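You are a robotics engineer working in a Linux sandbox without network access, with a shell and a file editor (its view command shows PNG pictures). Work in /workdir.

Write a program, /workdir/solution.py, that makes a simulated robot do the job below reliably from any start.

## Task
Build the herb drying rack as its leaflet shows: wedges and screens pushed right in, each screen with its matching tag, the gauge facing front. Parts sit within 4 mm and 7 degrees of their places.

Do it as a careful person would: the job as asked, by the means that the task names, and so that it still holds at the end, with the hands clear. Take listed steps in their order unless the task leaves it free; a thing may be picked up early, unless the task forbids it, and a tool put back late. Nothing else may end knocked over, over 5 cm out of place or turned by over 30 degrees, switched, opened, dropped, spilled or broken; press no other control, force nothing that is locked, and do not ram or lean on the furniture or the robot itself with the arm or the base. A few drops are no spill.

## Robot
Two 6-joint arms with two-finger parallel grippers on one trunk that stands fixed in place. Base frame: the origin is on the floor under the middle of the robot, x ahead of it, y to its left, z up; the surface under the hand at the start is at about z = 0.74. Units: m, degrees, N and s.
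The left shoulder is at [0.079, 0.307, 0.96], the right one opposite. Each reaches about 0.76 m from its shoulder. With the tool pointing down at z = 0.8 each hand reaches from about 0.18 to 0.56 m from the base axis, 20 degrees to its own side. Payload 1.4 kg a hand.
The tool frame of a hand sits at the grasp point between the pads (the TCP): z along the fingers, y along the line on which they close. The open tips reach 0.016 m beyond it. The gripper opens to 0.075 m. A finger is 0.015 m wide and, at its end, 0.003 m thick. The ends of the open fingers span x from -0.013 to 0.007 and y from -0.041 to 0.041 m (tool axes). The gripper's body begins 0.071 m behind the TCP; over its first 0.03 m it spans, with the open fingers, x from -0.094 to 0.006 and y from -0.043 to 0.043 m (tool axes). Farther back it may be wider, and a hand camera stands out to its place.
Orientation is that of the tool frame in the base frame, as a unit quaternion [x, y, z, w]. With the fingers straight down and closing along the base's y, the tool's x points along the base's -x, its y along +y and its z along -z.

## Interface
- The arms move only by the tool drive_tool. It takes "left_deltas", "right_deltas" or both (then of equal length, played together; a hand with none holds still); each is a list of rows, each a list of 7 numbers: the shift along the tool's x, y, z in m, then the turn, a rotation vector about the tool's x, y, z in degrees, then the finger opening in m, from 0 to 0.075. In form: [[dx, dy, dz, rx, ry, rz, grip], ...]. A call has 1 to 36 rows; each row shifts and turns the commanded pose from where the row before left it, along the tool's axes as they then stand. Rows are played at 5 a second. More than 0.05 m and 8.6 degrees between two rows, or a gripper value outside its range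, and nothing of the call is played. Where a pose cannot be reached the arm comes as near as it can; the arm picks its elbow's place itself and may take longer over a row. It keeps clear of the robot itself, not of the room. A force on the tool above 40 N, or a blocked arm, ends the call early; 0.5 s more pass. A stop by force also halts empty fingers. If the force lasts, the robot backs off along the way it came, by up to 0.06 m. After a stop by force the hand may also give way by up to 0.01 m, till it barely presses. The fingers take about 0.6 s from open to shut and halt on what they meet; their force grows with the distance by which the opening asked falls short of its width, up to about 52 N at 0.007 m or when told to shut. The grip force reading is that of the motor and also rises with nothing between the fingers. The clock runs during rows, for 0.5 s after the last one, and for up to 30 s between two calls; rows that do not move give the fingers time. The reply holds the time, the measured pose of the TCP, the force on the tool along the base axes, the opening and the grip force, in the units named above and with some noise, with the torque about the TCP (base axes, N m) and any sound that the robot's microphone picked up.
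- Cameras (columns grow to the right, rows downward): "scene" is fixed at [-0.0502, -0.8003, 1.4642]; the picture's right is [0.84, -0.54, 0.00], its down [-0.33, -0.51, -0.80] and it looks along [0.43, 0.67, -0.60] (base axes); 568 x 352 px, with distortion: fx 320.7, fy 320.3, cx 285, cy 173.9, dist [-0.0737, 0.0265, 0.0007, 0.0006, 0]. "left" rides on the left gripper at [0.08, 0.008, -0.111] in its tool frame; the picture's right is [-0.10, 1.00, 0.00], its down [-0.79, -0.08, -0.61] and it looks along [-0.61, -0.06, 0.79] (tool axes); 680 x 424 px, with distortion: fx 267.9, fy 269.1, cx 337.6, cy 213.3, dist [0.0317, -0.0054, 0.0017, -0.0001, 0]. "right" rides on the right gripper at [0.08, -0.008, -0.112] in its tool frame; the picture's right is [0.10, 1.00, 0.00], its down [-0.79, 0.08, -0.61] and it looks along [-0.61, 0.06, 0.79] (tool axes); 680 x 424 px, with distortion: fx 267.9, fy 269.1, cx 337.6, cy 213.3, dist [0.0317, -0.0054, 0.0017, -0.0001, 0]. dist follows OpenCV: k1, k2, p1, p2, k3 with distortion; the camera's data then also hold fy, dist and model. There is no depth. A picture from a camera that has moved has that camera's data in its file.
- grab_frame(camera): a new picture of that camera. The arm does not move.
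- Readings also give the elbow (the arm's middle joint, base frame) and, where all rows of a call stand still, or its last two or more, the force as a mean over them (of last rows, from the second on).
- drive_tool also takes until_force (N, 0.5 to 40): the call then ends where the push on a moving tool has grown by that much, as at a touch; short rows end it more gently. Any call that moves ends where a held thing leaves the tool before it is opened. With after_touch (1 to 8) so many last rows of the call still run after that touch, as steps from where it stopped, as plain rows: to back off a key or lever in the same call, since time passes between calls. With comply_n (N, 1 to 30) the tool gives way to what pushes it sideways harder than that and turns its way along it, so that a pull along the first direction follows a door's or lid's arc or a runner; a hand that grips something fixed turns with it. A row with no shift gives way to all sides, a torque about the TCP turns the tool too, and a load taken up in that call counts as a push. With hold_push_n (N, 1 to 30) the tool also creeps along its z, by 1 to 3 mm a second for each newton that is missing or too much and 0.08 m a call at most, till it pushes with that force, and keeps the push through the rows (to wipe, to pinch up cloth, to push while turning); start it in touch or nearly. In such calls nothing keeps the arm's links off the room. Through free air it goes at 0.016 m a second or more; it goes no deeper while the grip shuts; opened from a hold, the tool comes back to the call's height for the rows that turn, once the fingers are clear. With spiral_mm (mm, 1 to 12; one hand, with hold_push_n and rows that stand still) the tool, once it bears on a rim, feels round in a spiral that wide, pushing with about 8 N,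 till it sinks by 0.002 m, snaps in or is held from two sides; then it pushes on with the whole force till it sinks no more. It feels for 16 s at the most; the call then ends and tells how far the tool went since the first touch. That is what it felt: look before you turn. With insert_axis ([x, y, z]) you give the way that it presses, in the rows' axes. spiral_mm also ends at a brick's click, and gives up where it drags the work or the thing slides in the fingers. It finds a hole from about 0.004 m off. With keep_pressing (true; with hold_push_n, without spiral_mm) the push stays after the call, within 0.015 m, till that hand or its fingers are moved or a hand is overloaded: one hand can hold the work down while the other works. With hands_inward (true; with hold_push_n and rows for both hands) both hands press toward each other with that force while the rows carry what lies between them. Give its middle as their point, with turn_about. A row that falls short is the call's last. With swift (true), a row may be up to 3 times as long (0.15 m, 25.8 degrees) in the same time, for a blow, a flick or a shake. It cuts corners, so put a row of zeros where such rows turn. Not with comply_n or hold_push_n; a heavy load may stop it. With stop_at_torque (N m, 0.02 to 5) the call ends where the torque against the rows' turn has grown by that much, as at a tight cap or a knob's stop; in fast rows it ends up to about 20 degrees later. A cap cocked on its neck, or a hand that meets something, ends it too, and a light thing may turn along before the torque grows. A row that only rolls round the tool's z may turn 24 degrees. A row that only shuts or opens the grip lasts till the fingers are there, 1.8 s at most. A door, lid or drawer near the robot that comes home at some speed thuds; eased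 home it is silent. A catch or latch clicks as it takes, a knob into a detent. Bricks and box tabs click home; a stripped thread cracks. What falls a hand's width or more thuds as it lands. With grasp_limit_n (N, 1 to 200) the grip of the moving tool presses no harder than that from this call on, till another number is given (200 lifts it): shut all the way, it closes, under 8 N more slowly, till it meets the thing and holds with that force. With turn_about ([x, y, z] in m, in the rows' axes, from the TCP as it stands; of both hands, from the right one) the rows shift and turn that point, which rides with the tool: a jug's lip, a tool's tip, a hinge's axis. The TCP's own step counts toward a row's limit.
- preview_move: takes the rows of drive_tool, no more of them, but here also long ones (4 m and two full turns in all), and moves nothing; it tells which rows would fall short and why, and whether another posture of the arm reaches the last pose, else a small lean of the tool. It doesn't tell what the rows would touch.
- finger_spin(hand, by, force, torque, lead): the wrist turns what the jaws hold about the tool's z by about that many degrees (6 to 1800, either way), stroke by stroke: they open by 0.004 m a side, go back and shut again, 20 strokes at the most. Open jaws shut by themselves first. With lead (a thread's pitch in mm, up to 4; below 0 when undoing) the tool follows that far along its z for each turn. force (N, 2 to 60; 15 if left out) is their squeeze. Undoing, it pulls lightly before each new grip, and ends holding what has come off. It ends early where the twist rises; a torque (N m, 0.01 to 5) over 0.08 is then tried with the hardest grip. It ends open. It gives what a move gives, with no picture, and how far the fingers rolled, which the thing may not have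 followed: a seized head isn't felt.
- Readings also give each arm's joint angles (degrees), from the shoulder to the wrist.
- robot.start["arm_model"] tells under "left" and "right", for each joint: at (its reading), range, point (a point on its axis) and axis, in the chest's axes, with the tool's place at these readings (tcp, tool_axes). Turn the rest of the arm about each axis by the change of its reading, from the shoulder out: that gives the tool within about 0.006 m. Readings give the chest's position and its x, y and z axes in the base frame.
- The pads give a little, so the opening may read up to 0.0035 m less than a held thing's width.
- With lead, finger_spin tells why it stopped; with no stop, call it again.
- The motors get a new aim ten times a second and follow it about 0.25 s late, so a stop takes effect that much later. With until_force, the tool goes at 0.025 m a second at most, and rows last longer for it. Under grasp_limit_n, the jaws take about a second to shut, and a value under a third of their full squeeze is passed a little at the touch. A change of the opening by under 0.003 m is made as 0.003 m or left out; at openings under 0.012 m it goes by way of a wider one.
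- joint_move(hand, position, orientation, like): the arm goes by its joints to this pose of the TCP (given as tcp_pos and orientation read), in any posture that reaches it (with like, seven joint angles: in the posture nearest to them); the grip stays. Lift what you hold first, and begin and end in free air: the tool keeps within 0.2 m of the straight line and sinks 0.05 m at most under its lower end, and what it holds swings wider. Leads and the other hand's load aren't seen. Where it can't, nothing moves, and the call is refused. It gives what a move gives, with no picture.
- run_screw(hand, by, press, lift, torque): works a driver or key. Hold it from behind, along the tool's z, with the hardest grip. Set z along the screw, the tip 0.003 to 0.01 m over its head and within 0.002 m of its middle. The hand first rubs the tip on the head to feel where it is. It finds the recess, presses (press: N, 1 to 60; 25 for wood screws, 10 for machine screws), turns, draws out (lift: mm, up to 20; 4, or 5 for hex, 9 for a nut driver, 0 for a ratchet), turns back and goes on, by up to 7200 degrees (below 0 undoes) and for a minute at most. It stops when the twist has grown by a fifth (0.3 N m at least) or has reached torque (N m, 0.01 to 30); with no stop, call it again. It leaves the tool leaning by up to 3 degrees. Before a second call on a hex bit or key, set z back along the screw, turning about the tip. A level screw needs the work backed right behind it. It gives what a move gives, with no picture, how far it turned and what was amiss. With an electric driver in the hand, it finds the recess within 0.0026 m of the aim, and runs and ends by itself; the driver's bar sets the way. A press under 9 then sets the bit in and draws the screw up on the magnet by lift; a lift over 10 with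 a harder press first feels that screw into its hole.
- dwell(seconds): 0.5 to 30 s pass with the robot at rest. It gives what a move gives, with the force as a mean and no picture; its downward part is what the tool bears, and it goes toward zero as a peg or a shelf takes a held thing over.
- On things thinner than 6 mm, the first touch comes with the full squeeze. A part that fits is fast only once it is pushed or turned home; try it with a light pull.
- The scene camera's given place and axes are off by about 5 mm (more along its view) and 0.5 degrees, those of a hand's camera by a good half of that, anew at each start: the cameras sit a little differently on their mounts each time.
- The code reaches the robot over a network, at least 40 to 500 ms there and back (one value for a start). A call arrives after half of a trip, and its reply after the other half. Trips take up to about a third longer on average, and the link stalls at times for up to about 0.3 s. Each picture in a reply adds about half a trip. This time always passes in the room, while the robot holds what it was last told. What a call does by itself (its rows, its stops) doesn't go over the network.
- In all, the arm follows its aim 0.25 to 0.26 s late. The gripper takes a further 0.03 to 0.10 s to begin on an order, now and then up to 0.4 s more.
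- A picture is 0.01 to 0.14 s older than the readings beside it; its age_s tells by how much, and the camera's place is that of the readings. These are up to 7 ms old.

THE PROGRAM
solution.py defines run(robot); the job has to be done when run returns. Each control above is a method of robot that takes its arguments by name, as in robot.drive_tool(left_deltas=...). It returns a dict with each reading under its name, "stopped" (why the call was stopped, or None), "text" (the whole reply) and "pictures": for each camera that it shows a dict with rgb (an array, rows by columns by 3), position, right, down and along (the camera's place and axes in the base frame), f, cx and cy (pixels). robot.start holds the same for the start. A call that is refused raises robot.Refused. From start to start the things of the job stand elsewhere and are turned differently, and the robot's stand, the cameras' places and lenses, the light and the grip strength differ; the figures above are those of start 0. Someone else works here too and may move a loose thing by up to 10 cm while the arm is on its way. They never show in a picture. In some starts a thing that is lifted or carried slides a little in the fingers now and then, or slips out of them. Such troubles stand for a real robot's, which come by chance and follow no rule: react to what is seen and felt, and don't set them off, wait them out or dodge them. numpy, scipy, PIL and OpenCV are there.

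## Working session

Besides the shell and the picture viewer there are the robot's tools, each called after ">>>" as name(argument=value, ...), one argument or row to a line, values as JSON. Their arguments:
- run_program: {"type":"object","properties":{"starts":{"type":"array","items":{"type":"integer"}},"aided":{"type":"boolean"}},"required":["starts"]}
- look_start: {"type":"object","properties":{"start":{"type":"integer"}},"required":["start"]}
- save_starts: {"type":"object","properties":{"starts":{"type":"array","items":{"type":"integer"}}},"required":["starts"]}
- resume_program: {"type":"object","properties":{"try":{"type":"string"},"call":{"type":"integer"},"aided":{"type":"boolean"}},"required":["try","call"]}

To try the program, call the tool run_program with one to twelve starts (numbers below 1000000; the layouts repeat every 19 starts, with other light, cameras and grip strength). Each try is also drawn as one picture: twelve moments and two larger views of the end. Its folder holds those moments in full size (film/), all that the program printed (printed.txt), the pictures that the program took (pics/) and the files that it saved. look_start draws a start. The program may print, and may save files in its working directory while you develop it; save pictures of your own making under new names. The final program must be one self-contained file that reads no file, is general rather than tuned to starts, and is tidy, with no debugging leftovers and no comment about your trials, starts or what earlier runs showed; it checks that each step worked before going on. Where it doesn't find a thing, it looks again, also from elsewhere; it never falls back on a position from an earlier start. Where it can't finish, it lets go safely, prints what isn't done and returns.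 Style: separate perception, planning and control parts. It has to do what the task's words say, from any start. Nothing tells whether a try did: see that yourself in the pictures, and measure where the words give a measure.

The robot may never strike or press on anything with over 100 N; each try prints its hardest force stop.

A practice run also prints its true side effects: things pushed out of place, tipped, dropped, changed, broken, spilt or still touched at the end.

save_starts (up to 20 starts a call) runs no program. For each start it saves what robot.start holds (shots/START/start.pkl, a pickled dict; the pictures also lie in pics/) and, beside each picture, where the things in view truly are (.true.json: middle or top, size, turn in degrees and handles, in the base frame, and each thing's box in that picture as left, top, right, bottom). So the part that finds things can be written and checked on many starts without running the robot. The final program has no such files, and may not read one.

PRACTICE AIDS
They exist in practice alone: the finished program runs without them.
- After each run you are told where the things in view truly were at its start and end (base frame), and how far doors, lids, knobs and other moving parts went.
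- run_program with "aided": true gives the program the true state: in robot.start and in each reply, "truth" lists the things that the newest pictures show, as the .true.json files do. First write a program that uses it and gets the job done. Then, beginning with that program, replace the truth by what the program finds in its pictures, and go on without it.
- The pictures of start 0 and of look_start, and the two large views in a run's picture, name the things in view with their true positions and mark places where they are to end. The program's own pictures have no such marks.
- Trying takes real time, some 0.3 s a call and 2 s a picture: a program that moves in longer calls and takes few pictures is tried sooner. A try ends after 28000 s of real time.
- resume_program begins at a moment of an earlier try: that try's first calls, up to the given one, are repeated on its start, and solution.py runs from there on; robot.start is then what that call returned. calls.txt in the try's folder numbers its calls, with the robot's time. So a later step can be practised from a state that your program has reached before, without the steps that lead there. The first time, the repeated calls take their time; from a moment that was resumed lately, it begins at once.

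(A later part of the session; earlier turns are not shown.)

```bash
cd /workdir; for s in 64 67 63; do echo "=== $s"; c=$(grep "INJECT drop" runs/060_start$s/log.txt | head -1 | awk '{print substr($2,2)}'); W=150 ./lg 060_start$s $((c-1)) $((c+32)) | head -44; done
```

```text
=== 64
c48 width 7.6 force 53
c49 INJECT drop 8 13
c51 settle FAILED err [0.2 0.8 -1.4] f [-0.9, -1.0, -0.8] 
c52 !! Setback injected drop right frame
c52 recover 
c55 find_in_hand side frame
c58 pic 22 right OK 0.85 sidf 0.94/0.9/2675
c58 in hand moved [29.2 0.6 1.2 -0.2 0. -0.1]
c58 plan side frame l8 c0.50 (79.8 338.7 222.6|4.7 -85.0 -5.7) > (65.4 -72.8 226.2|-0.8 -85.0 0.7) short 0
c58 insert side frame
c59 MEM 405
c63 STOPPED stopped in row 21 (left hand): the force on the tool passed its limit at 40 N (the readings are from after the stop); the command
c63 TEXT stops so far: 1, the hardest at 40 N
c63 TEXT stopped in row 21 (left hand): the force on the tool passed its limit at 40 N (the readings are from after the stop); the commanded 
c63 !! Setback the left arm was stopped: stopped in row 21 (left hand): the force on the tool passed its limit at 40 N (the readings are from
c63 recover 
c65 TEXT stops so far: 1, the hardest at 40 N
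c66 TEXT stops so far: 1, the hardest at 40 N
c68 TEXT stops so far: 1, the hardest at 40 N
c70 TEXT stops so far: 1, the hardest at 40 N
c70 locate side frame [right frame]
c70 search side frame
c70 scan 0.1300
c71 TEXT stops so far: 1, the hardest at 40 N
c72 pic 23 left UNMATCHED -0.09 worb -0.14/-0.4/940 racb -0.13/-0.7/1014 sidf -0.07/0.4/3238 cals -0.06/-0.5/1465
c73 TEXT stops so far: 1, the hardest at 40 N
c74 pic 24 left UNMATCHED -0.21 worb -0.20/-0.5/595 racb -0.15/-0.7/1516 topb -0.13/0.6/422 wedw 0.04/-1.0/115 cals -0.02/-0.5/795 chas -0.
c74 find side frame 0.1300
c74 scan 0.2500
c75 TEXT stops so far: 1, the hardest at 40 N
c76 pic 25 left UNMATCHED -0.09 worb -0.15/-0.6/893 racb -0.18/-0.7/1019 sidf -0.01/0.4/1568 cals -0.11/-0.4/1476 lavs -0.06/-0.7/745 chas 
c77 TEXT stops so far: 1, the hardest at 40 N
c78 pic 26 left UNMATCHED -0.07 worb -0.01/-0.7/1107 racb -0.01/-0.5/414 nett 0.05/-0.8/252 cals -0.10/-0.5/1379 lavs -0.13/-0.6/1395 lavt 
c79 TEXT stops so far: 1, the hardest at 40 N
c80 pic 27 left UNMATCHED -0.14 worb -0.16/-0.4/891 racb -0.19/-0.7/1046 topb -0.13/0.1/610 wedw -0.00/-1.0/264 nets -0.01/-0.9/641 cals -0
c80 find side frame 0.2500
c80 scan None None
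c81 TEXT stops so far: 1, the hardest at 40 N
=== 67
c114 width 7.6 force 55
c115 INJECT drop 5 13
c117 settle FAILED err [2.1 0.5 -1.7] f [1.3, 0.7, 0] 
c118 !! Setback injected drop right frame
c118 recover 
c121 find_in_hand side frame
c123 pic 55 right OK 0.88 sidf 1.02/1.0/2538
c123 in hand moved [14.7 -0.2 9.4 0.4 -0. 0.6]
c123 plan side frame l8 c0.50 (82.7 337.4 217.0|1.4 -50.2 -0.6) > (68.8 -71.8 220.7|0.9 -50.2 -0.4) short 0
c123 insert side frame
c123 path left 2s NONE
c123 travel err [2.1 0.6 -1.7] f None 
c124 MEM 453
c128 STOPPED stopped in row 20 (left hand): the force on the tool passed its limit at 40 N (the readings are from after the stop); the command
c128 TEXT stops so far: 1, the hardest at 40 N
c128 TEXT stopped in row 20 (left hand): the force on the tool passed its limit at 40 N (the readings are from after the stop); the commanded 
c128 !! Setback the left arm was stopped: stopped in row 20 (left hand): the force on the tool passed its limit at 40 N (the readings are from
c128 recover 
c130 TEXT stops so far: 1, the hardest at 40 N
c131 TEXT stops so far: 1, the hardest at 40 N
c133 TEXT stops so far: 1, the hardest at 40 N
c135 TEXT stops so far: 1, the hardest at 40 N
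c135 locate side frame [right frame]
c135 search side frame
c135 scan 0.1300
c136 TEXT stops so far: 1, the hardest at 40 N
c137 pic 56 left UNMATCHED -0.15 worb -0.18/-0.1/606 racb -0.17/-0.7/869 topb -0.21/0.3/258 wedw -0.26/-1.0/103 nets -0.15/-0.9/720 cals -0.
c138 TEXT stops so far: 1, the hardest at 40 N
c138 !! Setback the left arm has not arrived
c138 recover 
c141 TEXT stops so far: 1, the hardest at 40 N
c142 TEXT stops so far: 1, the hardest at 40 N
c142 locate side frame [right frame]
c142 search side frame
c142 scan 0.1300
c143 TEXT stops so far: 1, the hardest at 40 N
c143 !! Setback the left arm has not arrived
c143 recover 
c146 TEXT stops so far: 1, the hardest at 40 N
c147 TEXT stops so far: 1, the hardest at 40 N
c147 locate side frame [right frame]
c147 search side frame
c147 scan 0.1300
=== 63
c92 width 7.5 force 59
c93 INJECT drop 5 13
c95 settle FAILED err [2. 0.9 -2.4] f [1.0, 0.6, -0.3] 
c96 !! Setback injected drop left frame
c96 recover 
c99 find_in_hand side frame
c102 pic 33 right OK 0.79 sidf 0.76/0.8/3064
c102 in hand moved [13.1 -0.1 10.3 0.4 -0.1 -0.3]
c102 plan side frame l8 c0.50 (82.2 391.7 216.9|0.2 -49.8 0.5) > (67.7 71.0 220.9|-0.6 -50.1 1.0) short 0
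c102 insert side frame
c107 !! Setback the left arm has not arrived
c107 recover 
c113 locate side frame [left frame]
c113 search side frame
c113 scan 0.1300
c114 !! Setback the left arm has not arrived
c114 recover 
c118 locate side frame [left frame]
c118 search side frame
c118 scan 0.1300
c120 pic 34 left UNMATCHED 0.01 worb -0.02/-0.6/1364 racb 0.16/-0.5/857 cals -0.06/-0.3/1410 lavs -0.01/-0.5/342 lavt -0.04/-0.8/161 chat 0.
c121 !! Setback the left arm has not arrived
c121 recover 
c124 STOPPED stopped in row 5 (left hand): the held thing left the tool; the commanded pose is now the measured one
c124 TEXT stopped in row 5 (left hand): the held thing left the tool; the commanded pose is now the measured one
c124 !! Setback the left arm was stopped: stopped in row 5 (left hand): the held thing left the tool; the commanded pose is now the measured 
c124 recover 
```

```bash
cd /workdir; ls; wc -l src/*; cat src/74*
```

```text
build.py
db
dev
di
lb
lg
pics
runs
shots
solution.py
src
start0
tab.py
tab.txt
v
    28 src/00_head.py
   142 src/10_geometry.py
   268 src/20_shapes.py
   129 src/25_parts.py
   179 src/30_arm.py
   185 src/40_estimate.py
   270 src/42_picture.py
   415 src/44_world.py
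   156 src/46_find.py
   243 src/50_space.py
   476 src/52_grips.py
    79 src/54_views.py
   227 src/60_control.py
   162 src/70_scout.py
   250 src/74_handle.py
   220 src/78_build.py
  3429 total
# ==================================================================================================
# Task: taking, carrying and fitting parts
# ==================================================================================================

FINGERTIPS = np.array([[0, 0, 10]]) * MM
NUDGED = spread((1.2, 1.2, 0.2), (0.2, 0.2, 1.5))
SET_DOWN = spread((2.5, 2.5, 0.2), (0.2, 0.2, 2))
SHAKEN = spread(0.2, 0.15)
SEEKING_FORCE, SEATING_FORCE = 0.8, 3.0     # newtons
SQUEEZES = (5, 8, 11, 15, 19, 24, 30, 38, NO_FORCE_LIMIT)
ENTERED = 3 * MM                            # a part that is this far past the mouth has found its way in
AT_THE_END = 1.5 * MM
OFF_COURSE = 4.5 * MM


def grip_spread(part):
    return LIGHT_GRIP if part.shape.small else FRESH_GRIP


class Handler:
    """Moves single parts."""

    def __init__(self, scout):
        self.scout, self.rig, self.world = scout, scout.rig, scout.world

    def reach(self, part, transfer):
        """Brings the open fingers round a part."""
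        arm, rig, opening = transfer.arm, self.rig, transfer.grip.width + SPARE_OPENING
        postures, in_part = arm.joints_for(transfer.source.tool_poses(transfer.grip)), invert(part.pose) @ transfer.source.pose
        rig.set_fingers(arm, min(rig.orders[arm].opening, opening))
        rig.travel(arm, postures[0], postures)
        rig.set_fingers(arm, opening)
        self.world.estimate.loosen(part, SHAKEN if part.parent else NUDGED, make_pose(part.centre))
        if part.parent is not None:
            self.scout.look(arm)
        elif not self.scout.still_lies(arm, part):
            self.world.lose(part)
            raise Setback(f"the {part.name} isn't where it was")
        tool = part.pose @ in_part @ transfer.grip.tool
        rig.settle(arm, tool @ make_pose(-0.8 * transfer.grip.approach * Z), FINGERTIPS, 1.8 * MM, tool[:3, 2])
        rig.settle(arm, tool, FINGERTIPS, 1 * MM)

    def grasp(self, part, transfer):
        arm, grip = transfer.arm, transfer.grip
        self.reach(part, transfer)
        self.rig.shut_fingers(arm)
        if not self.holds(arm, grip):
            if part.parent is None and arm.opening < grip.width:
                self.world.lose(part)
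            raise Setback(f"the fingers did not close on the {part.name}")
        error = pose_twist(invert(arm.pose @ PAD) @ part.pose @ grip.tool @ PAD) * (1, 0, 1, 0, 1, 0)
        self.world.estimate.reset(part, arm, PAD @ twist_pose(error) @ invert(grip.tool @ PAD), grip_spread(part), arm.pose @ PAD)
        part.grip = grip

    def take(self, part, transfer):
        self.grasp(part, transfer)
        self.rig.settle(transfer.arm, shifted(transfer.arm.pose, transfer.source.out), FINGERTIPS, 4 * MM)
        self.check_grip(part)

    @staticmethod
    def holds(arm, grip):
        return max(grip.width - 4 * MM, grip.width / 3) < arm.opening < grip.width + 2 * MM

    def check_grip(self, part):
        """Measures how a part sits in the fingers, in which it may have slid; returns whether that was plain to see."""
        if not self.holds(part.parent, part.grip):
            raise Setback(f"the {part.name} is no longer in the hand")
        self.world.estimate.loosen(part, 0.5 * grip_spread(part), part.parent.pose @ PAD)
        return any(self.scout.sees(part.parent, part, TELLING_EXTENT) for _ in range(2))

    def check_way(self, part, station):
        if not workable(self.world, part, station):
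            raise Setback(f"the {part.name} has shifted in the fingers")

    def carry(self, part, station):
        """Brings a held part to the free end of a station; returns the postures to be taken there."""
        self.check_way(part, station)
        postures = part.parent.joints_for(station.tool_poses(present_grip(part)[0]))
        self.rig.travel(part.parent, postures[-1], postures)
        return postures

    def observe(self, course, postures):
        """Has both hands' cameras look at a part's tips and at what they go into."""
        world, part, eyes = self.world, course.part, []
        seen = self.check_grip(part)
        other, tips = world.other_arm(part.parent), transform(part.pose, course.tips)
        for holder in course.holders:
            world.estimate.loosen(holder, SHAKEN, holder.pose)
        world.touch_rack()
        while len(eyes) < 3:
            world.doubt_grip(part, seen and len(eyes) <= part.shape.small)
            question = np.vstack([point_rows(tips) @ world.estimate.relative_jacobian(part, holder) for holder in course.holders])
            worth = measuring_worth(world, {part, *course.holders, world.base}, question)
            self.scout.take_view({other: Space(world, other, other_joints=postures)}, tips.mean(0), (0.13, 0.22), worth, shunned=eyes)
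            if self.scout.sees(other, part):
                return
            eyes.append(other.camera.pose[:3, 3])
        if not seen:
            raise Setback(f"the {part.name} isn't seen in the hand")

    def remaining(self, course):
        """How far a part still has to go; where it may have moved its seat, that takes a look."""
        if course.yielding:
            self.world.touch_rack()
            self.scout.look(self.world.other_arm(course.part.parent))
            if course.astray() > OFF_COURSE and course.part.seat is None:
                self.hover(course)
                raise Setback(f"the {course.part.name} has missed its seat")
        return course.remaining()

    def seek(self, course, aside):
        """Tries to get a part's tips into the mouth of its seat, aiming a little aside."""
        arm, rig, push = course.part.parent, self.rig, course.push(SEEKING_FORCE)
        aside = aside - (aside @ course.way) * course.way
        for distance, tolerance in ((HOVER, 2 * MM), (2.5 * MM, 0.8 * MM)):
            rig.settle(arm, shifted(course.tool(course.mouth + distance), aside), course.held_tips(), tolerance, course.way)
        for radius in (0, 2.5 * MM, 5 * MM):
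            inside = shifted(course.tool(course.mouth - ENTERED), aside + course.give() * course.way)
            if radius:
                rig.stir(arm, inside, push, radius)
            else:
                rig.glide(arm, inside, push, step=1.5 * MM, rows=6)
            if self.remaining(course) < course.mouth - ENTERED:
                return True
        return False

    def hover(self, course):
        """Takes a part straight along its way to where it is just clear of its seat."""
        arm, distance = course.part.parent, course.remaining()
        out = (course.pose(course.mouth + HOVER) - course.pose(distance))[:3, 3]
        self.rig.settle(arm, shifted(arm.pose, out), course.held_tips(), 3 * MM)

    def enter(self, course, postures):
        part = course.part
        for doubt in np.array([0, 0.5, 1]) * MM:
            self.observe(course, postures)
            self.check_way(part, course.station)
            if self.seek(course, self.world.rng.normal(0, doubt, 3)):
                return
            self.hover(course)
        raise Setback(f"the {part.name} does not go in")

    def advance(self, course):
        """Takes a part that has entered as near to the end of its course as it will go."""
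        arm, rig, force = course.part.parent, self.rig, SEEKING_FORCE
        while force < SEATING_FORCE + 3 and course.remaining() > AT_THE_END:
            before, push = course.remaining(), course.push(min(force, SEATING_FORCE))
            distance = max(before - 25 * MM, 0.0)
            rig.glide(arm, course.tool(distance), push, step=3 * MM, rows=3)
            if self.remaining(course) > distance + max(AT_THE_END, (before - distance) / 2):
                force += 1
                rig.stir(arm, course.tool(max(course.remaining() - 5 * MM, 0.0)), push, 3 * MM)
        if not course.short:
            rig.glide(arm, course.tool(0.0), course.push(SEATING_FORCE), rows=4)

    def withdraw(self, arm, opening, distance):
        self.rig.set_fingers(arm, opening)
        self.rig.glide(arm, arm.pose @ make_pose(-distance * Z))
        self.world.touch_rack()

    def leave_in_seat(self, course):
        part, arm, short = course.part, course.part.parent, course.short + course.remaining()
        self.rig.relax(arm)
        assume_seated(self.world, part, course.seat, max(short, 0.0), 1 * MM)
        self.withdraw(arm, arm.opening + SPARE_OPENING, part.grip.approach)
        self.scout.look(arm)

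    def insert(self, part, station):
        postures = self.carry(part, station)
        course = Course(self.world, part, station)
        if part.kind.slack:
            self.observe(course, postures)
            self.hover(course)
        self.enter(course, postures)
        self.advance(course)
        if course.remaining() > course.mouth / 3:
            self.hover(course)
            raise Setback(f"the {part.name} is stuck on its way in")
        self.leave_in_seat(course)

    def set_down(self, part, station):
        arm, rig = part.parent, self.rig
        self.carry(part, station)
        self.check_grip(part)
        corners = transform(part.value, part.shape.corners)
        rig.settle(arm, shifted(station.pose, 3 * MM * Z) @ invert(part.value), corners, 1 * MM)
        rig.glide(arm, station.pose @ invert(part.value), (corners.mean(0), -SEEKING_FORCE * Z), rows=4)
        rig.relax(arm)
        self.world.estimate.reset(part, None, shifted(station.pose, (part.pose - station.pose)[:3, 3] * (1, 1, 0)), SET_DOWN)
        self.withdraw(arm, arm.opening + SPARE_OPENING, part.grip.approach)
        if not self.scout.sees(arm, part):
            self.world.lose(part)

    def hand_over(self, part, onward):
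        giver, approach = part.parent, onward.source.approach(part.grip)
        self.carry(part, onward.source)
        if not self.check_grip(part) and not part.shape.small:
            self.scout.find_in_hand(part)
            if gap_between(part.pose, onward.source.pose)[0] > HANDS_APART:
                raise Setback(f"the {part.name} has shifted in the fingers")
        self.grasp(part, replace(onward, source=replace(onward.source, pose=part.pose)))
        self.rig.relax(giver)
        self.withdraw(giver, giver.opening + SPARE_OPENING, approach)
        self.check_grip(part)

    def move(self, part, transfer):
        """Makes a transfer, and those after it, till the part is let go."""
        if not part.held:
            self.take(part, transfer)
        while transfer.target.in_air:
            transfer = transfer.onward
            self.hand_over(part, transfer)
        (self.insert if transfer.target.seat else self.set_down)(part, transfer.target)

    def shove(self, arm, stroke):
        """Makes a stroke with shut fingers, whose tips keep lightly to the ground."""
        rig, postures = self.rig, arm.joints_for(stroke)
        rig.set_fingers(arm, 0.0)
        rig.travel(arm, postures[0], postures)
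        self.scout.look(arm)
        rig.settle(arm, stroke[1], FINGERTIPS, 1.5 * MM)
        for tool in stroke[1:-1]:
            rig.glide(arm, tool, (FINGERTIPS[0], -SEATING_FORCE * Z), step=3 * MM, rows=3)
        rig.glide(arm, stroke[-1])

    def push_home(self, part, transfer):
        self.grasp(part, transfer)
        self.scout.look(transfer.arm)
        course = Course(self.world, part, transfer.target)
        self.rig.glide(transfer.arm, course.tool(max(course.remaining(), 0.0)), rows=3)
        self.advance(course)
        self.leave_in_seat(course)

    def squeeze_home(self, part, transfer):
        """Closes the fingers on a wedge's head and the tenon that it goes through, and keeps the rack
        upright by them.  The force rises slowly, as a sudden one tips the wedge and jams it."""
        arm, rig = transfer.arm, self.rig
        self.reach(part, transfer)
        for force in SQUEEZES:
            rig.shut_fingers(arm, force)
            short = max(arm.opening - WEDGED_WIDTH, 0.0)
            assume_seated(self.world, part, part.seat, short, 1 * MM + short / 4)
            upright = transfer.target.pose @ make_pose(-short / 2 * part.kind.way) @ transfer.grip.tool
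            rig.glide(arm, upright, (FINGERTIPS[0], -SEEKING_FORCE * Z))
        rig.shut_fingers(arm, SQUEEZES[1])
        rig.settle(arm, upright, FINGERTIPS, 1 * MM)
        rig.relax(arm)
        self.withdraw(arm, transfer.grip.width, transfer.grip.approach)
```

```bash
cd /workdir; cat src/78*
```

```text
# ==================================================================================================
# Task: the steps of the leaflet
# ==================================================================================================

MOST_MOVES = 30             # for one step, counting looks and moves that fail
MOST_RETRIES = 5            # without letting go of a part
MOST_ROUNDS = 4
MOST_VAIN_SEARCHES = 5
CHAIN_LENGTHS = (3,) * 5 + (4,) * 8     # allowed in one random search for a plan after another
NEAR_ENOUGH, STRAIGHT_ENOUGH = 2.5 * MM, 5.2 * DEG
LENIENCIES = (1, 1.15, 1.3)     # for a part that has not yet, once, or more often been put right


class Builder:
    """Goes through the steps, checks each, and deals with setbacks."""

    def __init__(self, rig):
        self.rig, self.world, self.scout = rig, rig.world, Scout(rig)
        self.handler = Handler(self.scout)
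        self.attempts, self.retries, self.troubled = 0, 0, False

    def found_in_seat(self, part, seat):
        world, last_pose, lost_at, part.seat = self.world, part.pose, part.lost_at, seat
        short = misfit(world, part)[0]
        assume_seated(world, part, seat, short * (part.kind.slides and 0 < short < part.kind.depth), 5 * MM)
        part.known = True
        if not self.scout.inspect(part, 3):
            world.estimate.reset(part, None, last_pose, LYING_ASKEW)
            world.lose(part)
            part.lost_at = lost_at
        return part.known

    def locate(self, part, seat):
        """Finds a part that has gone missing.  If that was at its seat, or if it isn't elsewhere, it may be in its seat."""
        home = place_of(seat_pose(self.world, seat), part.shape.centre)
        at_seat = part.lost_at is not None and (seat.vain_searches or length(part.lost_at - home) < part.kind.depth + 2 * HOVER)
        if not (at_seat and self.found_in_seat(part, seat)) and not self.scout.search(part):
            seat.vain_searches += 1
            raise Setback(f"the {part.name} was not found")

    def choose(self, seat):
        """The part to use for a seat and its next transfer, or None for the transfer."""
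        loose = [part for part in self.world.parts if part.kind is seat.kind and part.seat is None]
        for most_moves in CHAIN_LENGTHS:
            plans = [(part, plan_transfer(self.world, part, seat, most_moves)) for part in loose]
            if any(transfer for _, transfer in plans):
                break
        return min(plans, key=lambda plan: plan[1].cost if plan[1] else np.inf)

    def give_room(self, part):
        """Pushes a part that can't be taken where it lies a little way off, and has it looked for anew."""
        plan = plan_shove(self.world, part)
        try:
            if plan is not None:
                self.handler.shove(*plan)
        finally:
            self.world.lose(part)

    def attempt(self, seat, action, part, transfer):
        if transfer is None:
            if part.parent is None:
                self.give_room(part)
            raise Setback(f"no way was found to handle the {part.name}")
        self.attempts += 1
        try:
            action(part, transfer)
        except Setback:
            seat.failed_grips += (transfer.grip,)
            for holder in seat.holders:
                holder.done = False
            raise

    def fault(self, part):
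        """How badly a part is taken to sit, as a share of what is allowed.  Once the frames are joined,
        their leaning is judged, and put right, at the wedges.  A screen answers for where it holds its tag."""
        short, distance, angle = misfit(self.world, part)
        if part.kind.clamp:
            distance = max(distance, length(sway_at(self.world, part.seat)))
        elif part.kind.slides:
            distance = max(1.4 * abs(short), *(0.8 * stray(self.world, each) for each in [part, *self.world.held_by(part)]))
        elif self.world.held_by(part):
            distance = abs(short)
        return max(distance / NEAR_ENOUGH, angle / STRAIGHT_ENOUGH) / LENIENCIES[min(part.seat.corrections, 2)]

    def sits_right(self, part):
        """Looks at a part in its seat with an open mind about how far it is in, and from a second side if it seems a little off."""
        world = self.world
        world.doubt_seating(part, 2 * MM)
        if not self.scout.inspect(part):
            world.lose(part)
            raise Setback(f"the {part.name} isn't seen in its seat")
        if 1 <= self.fault(part) < 2:
            self.scout.inspect(part, 1, [arm.camera.pose[:3, 3] for arm in world.arms])
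        return self.fault(part) < 1

    def put_right(self, part):
        askew = misfit(self.world, part)[2] >= STRAIGHT_ENOUGH * LENIENCIES[1]
        transfer = plan_push(self.world, part) if askew or not part.kind.clamp else None
        if transfer is None and part.kind.clamp:
            self.attempt(part.seat, self.handler.squeeze_home, part, plan_squeeze(self.world, part))
        else:
            self.attempt(part.seat, self.handler.push_home, part, transfer)
        part.seat.corrections += 1

    def set_aside(self, part):
        station = plan_setting_aside(self.world, part)
        if station is None:
            raise Setback(f"there is no place for the {part.name}")
        self.handler.set_down(part, station)

    def go_on_with(self, part):
        """Makes a new attempt with a part that is still in the hand, if what is to hold it is still in place,
        there is a way to do so, and this hasn't been tried too often."""
        seat, transfer = next(seat for seat in self.world.seats if seat.kind is part.kind and seat.part is None), None
        self.scout.find_in_hand(part)
        self.retries += 1
        if all(holder.part for holder in seat.holders) and self.retries <= MOST_RETRIES:
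            for holder in seat.holders:
                holder.done = self.sits_right(holder.part)
            transfer = plan_transfer(self.world, part, seat)
        if transfer is None:
            self.set_aside(part)
        else:
            self.attempt(seat, self.handler.move, part, transfer)

    def next_move(self):
        """Does whatever comes next for a part that is held, or else for the first step that isn't done."""
        seat = next(seat for seat in self.world.seats if not seat.done)
        part, missing = seat.part, [part for part in self.world.parts if part.kind is seat.kind and not part.known]
        held = [part for part in self.world.parts if part.held]
        self.retries *= bool(held)
        if held:
            self.go_on_with(held[0])
        elif part is None and missing:
            self.locate(missing[0], seat)
        elif part is None:
            self.attempt(seat, self.handler.move, *self.choose(seat))
        elif self.sits_right(part):
            seat.done = True
            for holder in seat.holders:
                holder.done = not holder.kind.slides or self.fault(holder.part) < 1
        else:
            self.put_right(part)

    def recover(self):
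        """After a setback, finds out what the hands still hold, and opens those that hold nothing to go on with."""
        world, rig = self.world, self.rig
        rig.pause()
        for arm in world.arms:
            part = world.load_of(arm)
            if part is not None and part.seat is not None:
                assume_seated(world, part, part.seat, max(misfit(world, part)[0], 0.0), 2 * MM)
            elif part is not None and not self.handler.holds(arm, part.grip):
                world.lose(part)
            if world.load_of(arm) is None and rig.orders[arm].opening == 0:
                rig.relax(arm)
                rig.set_fingers(arm, arm.opening + SPARE_OPENING + 2 * MM)
        for arm in world.arms:
            if world.load_of(arm) is None:
                rig.park(arm)

    def persist(self, action, finished, most_moves=MOST_MOVES):
        """Repeats an action, whatever its setbacks, till something is finished; returns whether it is.
        A calculation that has no solution counts as a setback."""
        for _ in range(most_moves):
            if finished():
                break
            try:
                if self.troubled:
                    self.recover()
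                action()
                self.troubled = False
            except (Setback, ValueError) as setback:
                print(f"Setback: {setback}")
                self.troubled = True
        return finished()

    def go_through_steps(self):
        """Sees to the steps in their order, going back to any that comes into doubt; returns whether all are done."""
        seats = self.world.seats
        for seat in seats:
            seat.done = False
        for steps in (seats[:count + 1] for count in range(len(seats))):
            self.persist(self.next_move, lambda: all(seat.done for seat in steps)
                         or any(seat.vain_searches >= MOST_VAIN_SEARCHES for seat in steps))
            if not all(seat.done for seat in steps):
                return False
        return True

    def build(self):
        """Builds the rack, and then goes over it till a whole round finds nothing to put right."""
        if self.persist(self.scout.survey, lambda: not self.world.searching, 4):
            for _ in range(MOST_ROUNDS):
                attempts = self.attempts
                if not self.go_through_steps() or self.attempts == attempts:
                    break

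    def clear_hand(self, arm):
        part = self.world.load_of(arm)
        if part is not None:
            self.set_aside(part)
        self.rig.park(arm)

    def clear_hands(self):
        """Puts down what is still held, and raises the hands away from the work."""
        waiting = list(self.world.arms)

        def clear_next():
            waiting.reverse()
            self.clear_hand(waiting[-1])
            waiting.pop()

        return self.persist(clear_next, lambda: not waiting, 8)


def run(robot):
    builder = Builder(Rig(robot, World(robot.start)))
    builder.build()
    undone = [seat.name for seat in builder.world.seats if not seat.done] + ["clearing the hands"] * (not builder.clear_hands())
    print("Not done, or not seen to be right: " + ", ".join(undone) if undone else "The rack is built.")
```

```bash
cd /workdir; cat src/60* src/70*
```

```text
# ==================================================================================================
# Control.  The joints act like springs between their commands and their angles, so a load is carried
# and a push is made by commanding the joints ahead of where they are meant to be.
# ==================================================================================================

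JOINT_STIFFNESS = np.array([80, 80, 80, 10, 10, 10])        # newton metres for each radian
LARGEST_TRIM = 11 * MM, 3 * DEG
TRIM_GAINS = (0.8, 0.55, 0.45, 0.4, 0.4, 0.4, 0.4, 0.4)
LARGEST_TRAIL = 20 * MM
NO_FORCE_LIMIT = 200
ROWS_PER_CALL = 36
FASTEST_ROW = 35 * MM
FASTEST_LOADED_ROW = 20 * MM
LARGEST_ROW_TURN = 7 * DEG


class Setback(Exception):
    """A step did not go as planned; it may be tried again."""


def commanded_pose(arm, joints):
    """The pose, in the robot's frame, that is read at these joint angles."""
    return ARM_ROOTS[arm.side] @ tool_pose(joints)


def pushing_lead(arm, joints, point, force):
    """How far commands must be ahead for a point in the tool's axes to push with a force in the board's."""
    links, force = link_poses(joints), force @ arm.parent.pose[:3, :3]
    moment = np.cross(place_of(links[..., 6, :, :], point), force)
    twists = joint_twists(links)
    return (twists[..., :3] @ force + (twists[..., 3:] @ moment[..., None])[..., 0]) / JOINT_STIFFNESS


def limited(trim, joints):
    """A trim of the commands, scaled down if it would move the tool too far."""
    return trim / max(1, *np.divide(gap_between(tool_pose(joints), tool_pose(joints + trim)), LARGEST_TRIM))


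def paced(poses, gaps, fastest):
    """The indices that thin closely spaced poses to rows, which are the shorter the less clearance there is."""
    shifts, angles = gap_between(poses[:-1], poses[1:])
    travelled = np.cumsum(shifts + 0.1 * angles)
    near = np.array([gaps[max(0, i - 8):i + 10].min() for i in range(len(shifts))])
    steps = np.clip(np.minimum(0.8 * near, 6 * MM + 0.6 * np.minimum(travelled, travelled[-1] - travelled)), 4 * MM, fastest)
    indices, filled = [], 0.0
    for index, share in enumerate(np.maximum((shifts + 0.1 * angles) / steps, angles / LARGEST_ROW_TURN)):
        if filled + share > 1 and filled > 0:
            indices.append(index)
            filled = 0.0
        filled += share
    return [*indices, len(poses) - 1]


class Orders:
    """What an arm was last told: the joint angles that it is meant to have, by how much its commands
    are ahead of them, the share of that which makes up for friction, and the opening.  After a stop,
    or after many small rows, the commanded pose is in doubt till it has been set anew."""

    def __init__(self, joints):
        self.opening, self.in_doubt = FULL_OPENING, False
        self.restart(joints)

    def restart(self, joints):
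        self.aim, self.lead, self.trim = joints, np.zeros(6), np.zeros(6)


class Rig:
    """The robot's controls, kept in step with the estimate."""

    def __init__(self, robot, world):
        self.robot, self.world = robot, world
        self.orders = {arm: Orders(arm.joints) for arm in world.arms}
        self.angles = {arm: robot.start[arm.side + "_joint angles"] for arm in world.arms}

    def _take(self, reply):
        for arm in self.world.arms:
            if arm.side + "_tcp_pos" in reply:
                self.world.estimate.arm_moved(arm, read_joints(reply, arm.side))
                arm.opening, self.angles[arm] = max(reply[arm.side + "_grip_width"], 0.0), reply[arm.side + "_joint angles"]

    def drive(self, arm, aims, leads, still=0, **options):
        """Plays rows of joint angles and leads, followed by some rows that stand still."""
        orders = self.orders[arm]
        poses = [commanded_pose(arm, orders.aim + orders.lead)]
        for pose in commanded_pose(arm, aims + leads):
            shift, angle = gap_between(poses[-1], pose)
            count = 1 + int(max(shift / FASTEST_ROW, angle / LARGEST_ROW_TURN) / 1.15)
            poses.extend(blend(poses[-1], pose, np.arange(1, count + 1) / count))
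        poses = np.array(poses + poses[-1:] * still)
        twists = pose_twist(invert(poses[:-1]) @ poses[1:]) / (1, 1, 1, DEG, DEG, DEG)
        rows = [[*twist, orders.opening] for twist in twists.round(6).tolist()]
        for first in range(0, len(rows), ROWS_PER_CALL):
            try:
                reply = self.robot.drive_tool(**{arm.side + "_deltas": rows[first:first + ROWS_PER_CALL]}, **options)
            except self.robot.Refused as refusal:
                reply = {"stopped": f"refused, {refusal}"}
            self._take(reply)
            trouble = reply["stopped"] or ("out of reach" in reply["text"] and "out of reach")
            if trouble:
                for each in self.world.arms:
                    self.orders[each].restart(each.joints)
                    self.orders[each].in_doubt = True
                raise Setback(f"the {arm.side} arm was stopped: {trouble}")
        orders.aim, orders.lead = aims[-1], leads[-1]

    def renew_command(self, arm):
        orders = self.orders[arm]
        pose, orders.in_doubt = commanded_pose(arm, orders.aim + orders.lead), False
        with suppress(self.robot.Refused):
            self._take(self.robot.joint_move(hand=arm.side, position=pose[:3, 3].tolist(), like=list(map(float, self.angles[arm])),
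                                             orientation=Rotation.from_matrix(pose[:3, :3]).as_quat().tolist()))

    def pause(self):
        self._take(self.robot.dwell(seconds=1.0))

    def set_fingers(self, arm, opening):
        orders, opening = self.orders[arm], float(np.clip(opening, 0, FULL_OPENING))
        if abs(opening - orders.opening) > 0.5 * MM:
            orders.opening = opening
            self.drive(arm, orders.aim[None], orders.lead[None], 2)

    def shut_fingers(self, arm, force=NO_FORCE_LIMIT):
        orders = self.orders[arm]
        orders.opening = 0.0
        self.drive(arm, orders.aim[None], orders.lead[None], 4, grasp_limit_n=force)

    def carrying_lead(self, arm, joints):
        part = self.world.load_of(arm)
        if part is None:
            return np.zeros_like(joints)
        return pushing_lead(arm, joints, place_of(part.value, part.shape.mass_centre), part.kind.weight * Z)

    def follow(self, arm, tools, push=None, still=0):
        """Takes the tool through true poses, one for each row.  A push, given as a point in the tool's
        axes and a force, builds up on the way."""
        orders, aims = self.orders[arm], arm.joints_for(tools)
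        if joint_room(aims).min() < min(joint_room(orders.aim), 0) - 2 * DEG:
            raise Setback(f"the {arm.side} arm can't reach that far")
        lead = orders.trim + self.carrying_lead(arm, aims[-1]) + (pushing_lead(arm, aims[-1], *push) if push else 0)
        self.drive(arm, aims, np.linspace(orders.lead, lead, len(aims) + 1)[1:], still)

    def glide(self, arm, tool, push=None, step=4 * MM, rows=1, still=0):
        """Moves the tool straight to a true pose, in at least some number of rows."""
        start = arm.links_at(self.orders[arm].aim)[6]
        shift, angle = gap_between(start, tool)
        count = max(rows, 1 + int(max(shift / step, angle / (LARGEST_ROW_TURN / 2))))
        self.follow(arm, blend(start, tool, np.arange(1, count + 1) / count), push, still)

    def settle(self, arm, tool, points, tolerance, free_way=0 * Z):
        """Goes to a pose, and trims the commands till points that ride with the tool are near their
        places.  Along a free way they need be only a third as near."""
        orders = self.orders[arm]
        self.glide(arm, tool)
        for gain in TRIM_GAINS:
            errors = transform(arm.pose, points) - transform(tool, points)
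            if length(errors - 2 / 3 * np.outer(errors @ free_way, free_way)).max() < tolerance:
                return
            orders.trim = limited(orders.trim + gain * (orders.aim - arm.joints), orders.aim)
            self.glide(arm, tool)
        if length(transform(arm.pose, points) - transform(tool, points)).max() > tolerance + 5 * MM:
            raise Setback(f"the {arm.side} hand doesn't get to its place")

    def stir(self, arm, tool, push, radius):
        """Keeps up a push while the tool circles across it, ever wider and then back to the middle."""
        radii = radius * np.interp(np.arange(36), (0, 29, 35), (0.2, 1, 0))
        angles = np.arange(36) * 40 * DEG + self.world.rng.uniform(0, 2 * np.pi)
        offsets = np.column_stack([np.cos(angles), np.sin(angles), 0 * angles]) @ aligning(Z, unit(push[1])).T
        self.follow(arm, shifted(tool, radii[:, None] * offsets), push)

    def relax(self, arm):
        """Takes the commands back to where the joints are, so that the hand stays put when it lets go."""
        orders = self.orders[arm]
        orders.trim, orders.in_doubt = np.zeros(6), True
        self.drive(arm, np.linspace(orders.aim, arm.joints, 4)[1:], np.linspace(orders.lead, orders.trim, 4)[1:])

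    def try_travel(self, arm, goal):
        """Goes to a posture if there is a free way to it as things stand."""
        path, orders = plan_path(self.world, arm, goal, arm.opening), self.orders[arm]
        if path is not None:
            if orders.in_doubt:
                self.renew_command(arm)
            fastest = FASTEST_LOADED_ROW if self.world.load_of(arm) else FASTEST_ROW
            aims = path[0][paced(tool_pose(path[0]), path[1], fastest)]
            orders.trim = np.zeros(6)
            self.drive(arm, aims, self.carrying_lead(arm, aims), 1)
            if gap_between(tool_pose(arm.joints), tool_pose(goal))[0] > LARGEST_TRAIL:
                orders.restart(arm.joints)
                orders.in_doubt = True
                raise Setback(f"the {arm.side} arm has not arrived")
        return path is not None

    def try_park(self, arm, postures=NO_POSTURES):
        postures = np.vstack([postures, self.world.other_arm(arm).joints])
        return any(self.try_travel(arm, goal) for goal in parking_postures(self.world, arm, postures)[:3])

    def park(self, arm, postures=NO_POSTURES):
        """Takes an arm out of the way of some postures of the other one, which goes first if it has this one shut in."""
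        if not (self.try_park(arm, postures) or (self.try_park(self.world.other_arm(arm)) and self.try_park(arm, postures))):
            self.back_out(arm)
            raise Setback(f"the {arm.side} arm can't make way")

    def back_out(self, arm):
        """Draws a hand a little way back along its fingers, if that gives it more room."""
        tools = np.array([arm.pose, arm.pose @ make_pose(-AMPLE * Z)])
        here, there = Space(self.world, arm).clearance(arm.joints_for(tools), arm.opening)
        if there > here:
            self.glide(arm, tools[1])

    def rise(self, arm):
        if arm.pose[2, 3] < 100 * MM:
            self.park(arm, NO_POSTURES)

    def travel(self, arm, goal, later=()):
        """Goes to a posture.  The other arm, if it holds nothing, makes way for it and for postures to
        be taken later."""
        postures, other = np.vstack([goal, *later]), self.world.other_arm(arm)
        idle = self.world.load_of(other) is None
        if (idle and Space(self.world, arm).apart(postures) < TRAVEL_CLEARANCE) or not self.try_travel(arm, goal):
            if idle:
                self.park(other, postures)
            if not self.try_travel(arm, goal):
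                raise Setback(f"there is no free way for the {arm.side} arm")

    def picture(self, arm):
        return self.world.picture(arm, self.robot.grab_frame(camera=arm.side)["pictures"][arm.side]["rgb"])


# ==================================================================================================
# Task: looking round
# ==================================================================================================

# Poses for the first pictures, in the robot's frame: y of the left and of the right hand, and pitch.
LOOKOUTS = ((0.14, -0.2, 12), (0.05, -0.28, 20), (0.22, -0.1, 11), (0.1, -0.24, 28))
SCAN_HEIGHT = 110 * MM
CLOSE_HEIGHT = 80 * MM


class NoView(Setback):
    """No camera can be brought to where it would show something."""


class Scout:
    """Moves the hand cameras to find things and to measure them."""

    def __init__(self, rig):
        self.rig, self.world = rig, rig.world

    def look(self, arm, grip_unknown=False):
        picture = self.rig.picture(arm)
        self.world.fuse(picture, grip_unknown)
        return picture

    def sees(self, arm, part, least_extent=0, least_score=LIKELY_THERE):
        picture = self.look(arm)
        return picture.score_of(part) > least_score and picture.fits[part].extent > least_extent

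    def still_lies(self, arm, part):
        """Whether a part is where it was; a long one that has been shifted along itself still fits fairly well."""
        picture = self.look(arm)
        if LIKELY_THERE < picture.score_of(part) < SURELY_THERE and not part.shape.small:
            return not shows_elsewhere(self.world, part, picture)
        return picture.score_of(part) > LIKELY_THERE

    def take_view(self, spaces, foci, distances, worth, lowest=0.0, shunned=()):
        """Moves a camera to the best view that can be reached, and returns its arm."""
        for _ in range(3):
            for arm, joints in ranked_views(self.world, spaces, foci, distances, worth, lowest, shunned)[:3]:
                if self.rig.try_travel(arm, joints):
                    return arm
            distances, shunned = (distances[0], 1.3 * distances[1]), shunned[1:]
        raise NoView("there is no place to look from")

    def both_spaces(self):
        return {arm: Space(self.world, arm) for arm in self.world.arms if self.world.load_of(arm) is None}

    def find_board(self):
        """Looks at the board from high up, till both cameras agree with one place for it."""
        world, first_belief = self.world, self.world.estimate.belief()
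        for *sideways, pitch in LOOKOUTS:
            world.estimate.restore(first_belief)
            goals = [solve_joints(invert(ARM_ROOTS[arm.side]) @ aimed_tool((0.3, y, 1.05), 0.0, pitch * DEG))
                     for arm, y in zip(world.arms, sideways)]
            for arm, goal in [*zip(world.arms, goals)] * 2:
                if length(goal - arm.joints) > 3 * DEG:
                    self.rig.try_travel(arm, goal)
            pictures = [self.look(arm) for arm in world.arms]
            if all(p.matched and p.fits[world.board].edges > 0.5 and p.fits[world.base].edges > 0.4 for p in pictures):
                return pictures
        raise Setback("the work board was not found")

    def scan(self, near=None, reach=0.15):
        """Pictures that together show the work area, or the reach around a point, from above."""
        world = self.world
        grid = area_grid(20 * MM)
        points = np.column_stack([grid, Ground(world, None, 0.0 if near is None else near[2]).under(grid) + 5 * MM])
        needs = np.where(near_board(world, grid), 1.0, 0.3) if near is None else np.maximum(1 - length(grid - near[:2]) / reach, 0)
        whole, pictures = needs.sum(), []
        while len(pictures) < 2 or (len(pictures) < 9 and needs.sum() > 0.25 * whole):
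            foci = points[world.rng.choice(len(points), 200, p=needs ** 2 / (needs ** 2).sum())]
            arm = self.take_view(self.both_spaces(), foci, (0.26, 0.36), covering_worth(points, needs), SCAN_HEIGHT)
            pictures.append(self.look(arm))
            needs = needs * (1 - 0.8 * sharpness(Sight(world, arm), arm.camera.pose, points))
        return [picture for picture in pictures if picture.matched]

    def view_of(self, part, shunned=(), arms=None):
        """Moves a camera to where it can best measure a part that lies somewhere; returns its arm."""
        world = self.world
        question = point_rows(transform(part.pose, box_corners(part.shape.bounds))) @ part.jacobian(world.estimate.size)
        worth = measuring_worth(world, [part, world.board, world.base], question)
        spaces = {arm: space for arm, space in self.both_spaces().items() if arms is None or arm in arms}
        return self.take_view(spaces, part.centre, np.array([0.15, 0.2]) + part.shape.radius / 2, worth, CLOSE_HEIGHT, shunned)

    def examine(self, part, pose, pictures):
        """Looks closely where a part is supposed to lie, and takes it as known if it is seen there."""
        close = []
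        while len(close) < 4:
            self.world.estimate.reset(part, None, pose, LYING_ASKEW)
            part.known = part.supposed = True
            try:
                arm = self.view_of(part, [picture.pose[:3, 3] for picture in close])
            finally:
                part.known = part.supposed = False
            close.append(self.look(arm))
            fit = best_place(self.world, part, close, pictures, part.centre)
            pose, enough = part.pose, len(close) >= 1 + part.shape.small
            if fit.edges < HARDLY_THERE or (enough and fit.score > SURELY_THERE):
                break
        part.known = fit.edges > HARDLY_THERE and fit.score > LIKELY_THERE
        return part.known

    def find(self, part, pictures, near=None, reach=0.15):
        """Tries the likeliest places for a part that some pictures suggest."""
        part.known = False
        centres = [near] if near is None or near[2] < 50 * MM else [near, near * (1, 1, 0)]
        places = [place for centre in centres if pictures for place in lying_places(self.world, part, pictures, centre, reach)]
        places.sort(key=lambda place: -place[1])
        return any(self.examine(part, pose, pictures) for pose, _, _ in distinct_places(places, 2, 50 * MM))

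    def search(self, part):
        """Looks for a part that isn't where it was thought to be, in ever wider circles; returns whether it was found."""
        circles = [(part.lost_at, reach) for reach in (0.13, 0.25) if part.lost_at is not None] + 2 * [(None, None)]
        for arm in self.world.arms:
            self.rig.rise(arm)
        self.world.searching = True
        try:
            return any(self.find(part, self.scan(*circle), *circle) for circle in circles)
        finally:
            self.world.searching = False

    def inspect(self, part, most_views=4, shunned=()):
        """Measures how a part lies in its seat; returns whether it was seen there.  That takes the less
        evidence the more often it has been sought in vain elsewhere."""
        world, eyes, holders = self.world, list(shunned), self.world.holders_of(part.seat)
        for _ in range(most_views):
            rows = point_rows(transform(part.pose, box_corners(part.shape.bounds)))
            worth = measuring_worth(world, {part, *holders, world.base}, rows @ world.estimate.relative_jacobian(part, holders[0]))
            arm = self.take_view(self.both_spaces(), part.centre, np.array([0.14, 0.2]) + part.shape.radius / 2, worth, shunned=eyes)
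            if self.sees(arm, part, least_score=LIKELY_THERE - 0.05 * part.seat.vain_searches):
                return True
            eyes.append(arm.camera.pose[:3, 3])
        return False

    def find_in_hand(self, part):
        """Has the other hand's camera look, with an open mind, how a part sits in the fingers."""
        pictures = []
        with suppress(NoView):
            while len(pictures) < 3 and all(picture.score_of(part) < SURELY_THERE for picture in pictures):
                self.world.doubt_grip(part, not pictures)
                pictures.append(self.look(self.view_of(part, [picture.pose[:3, 3] for picture in pictures]), grip_unknown=True))

    def survey(self):
        """Finds the board and as many of the parts as show up."""
        world = self.world
        pictures = self.find_board()
        for name, poses in HOLDER_POSES.items():
            parts = [part for part in world.parts if part.name == name]
            for part, pose in zip(parts, poses) if len(parts) == len(poses) else ():
                world.estimate.reset(part, None, pose, IN_HOLDER)
                part.known = True
        pictures += self.scan()
        for _ in range(3):
            missing = [part for part in world.parts if not part.known]
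            missing.sort(key=lambda part: -np.prod(np.ptp(part.shape.corners, axis=0)))
            if all([self.find(part, pictures) for part in missing]):
                break
            pictures = self.scan()
        world.searching = False
```

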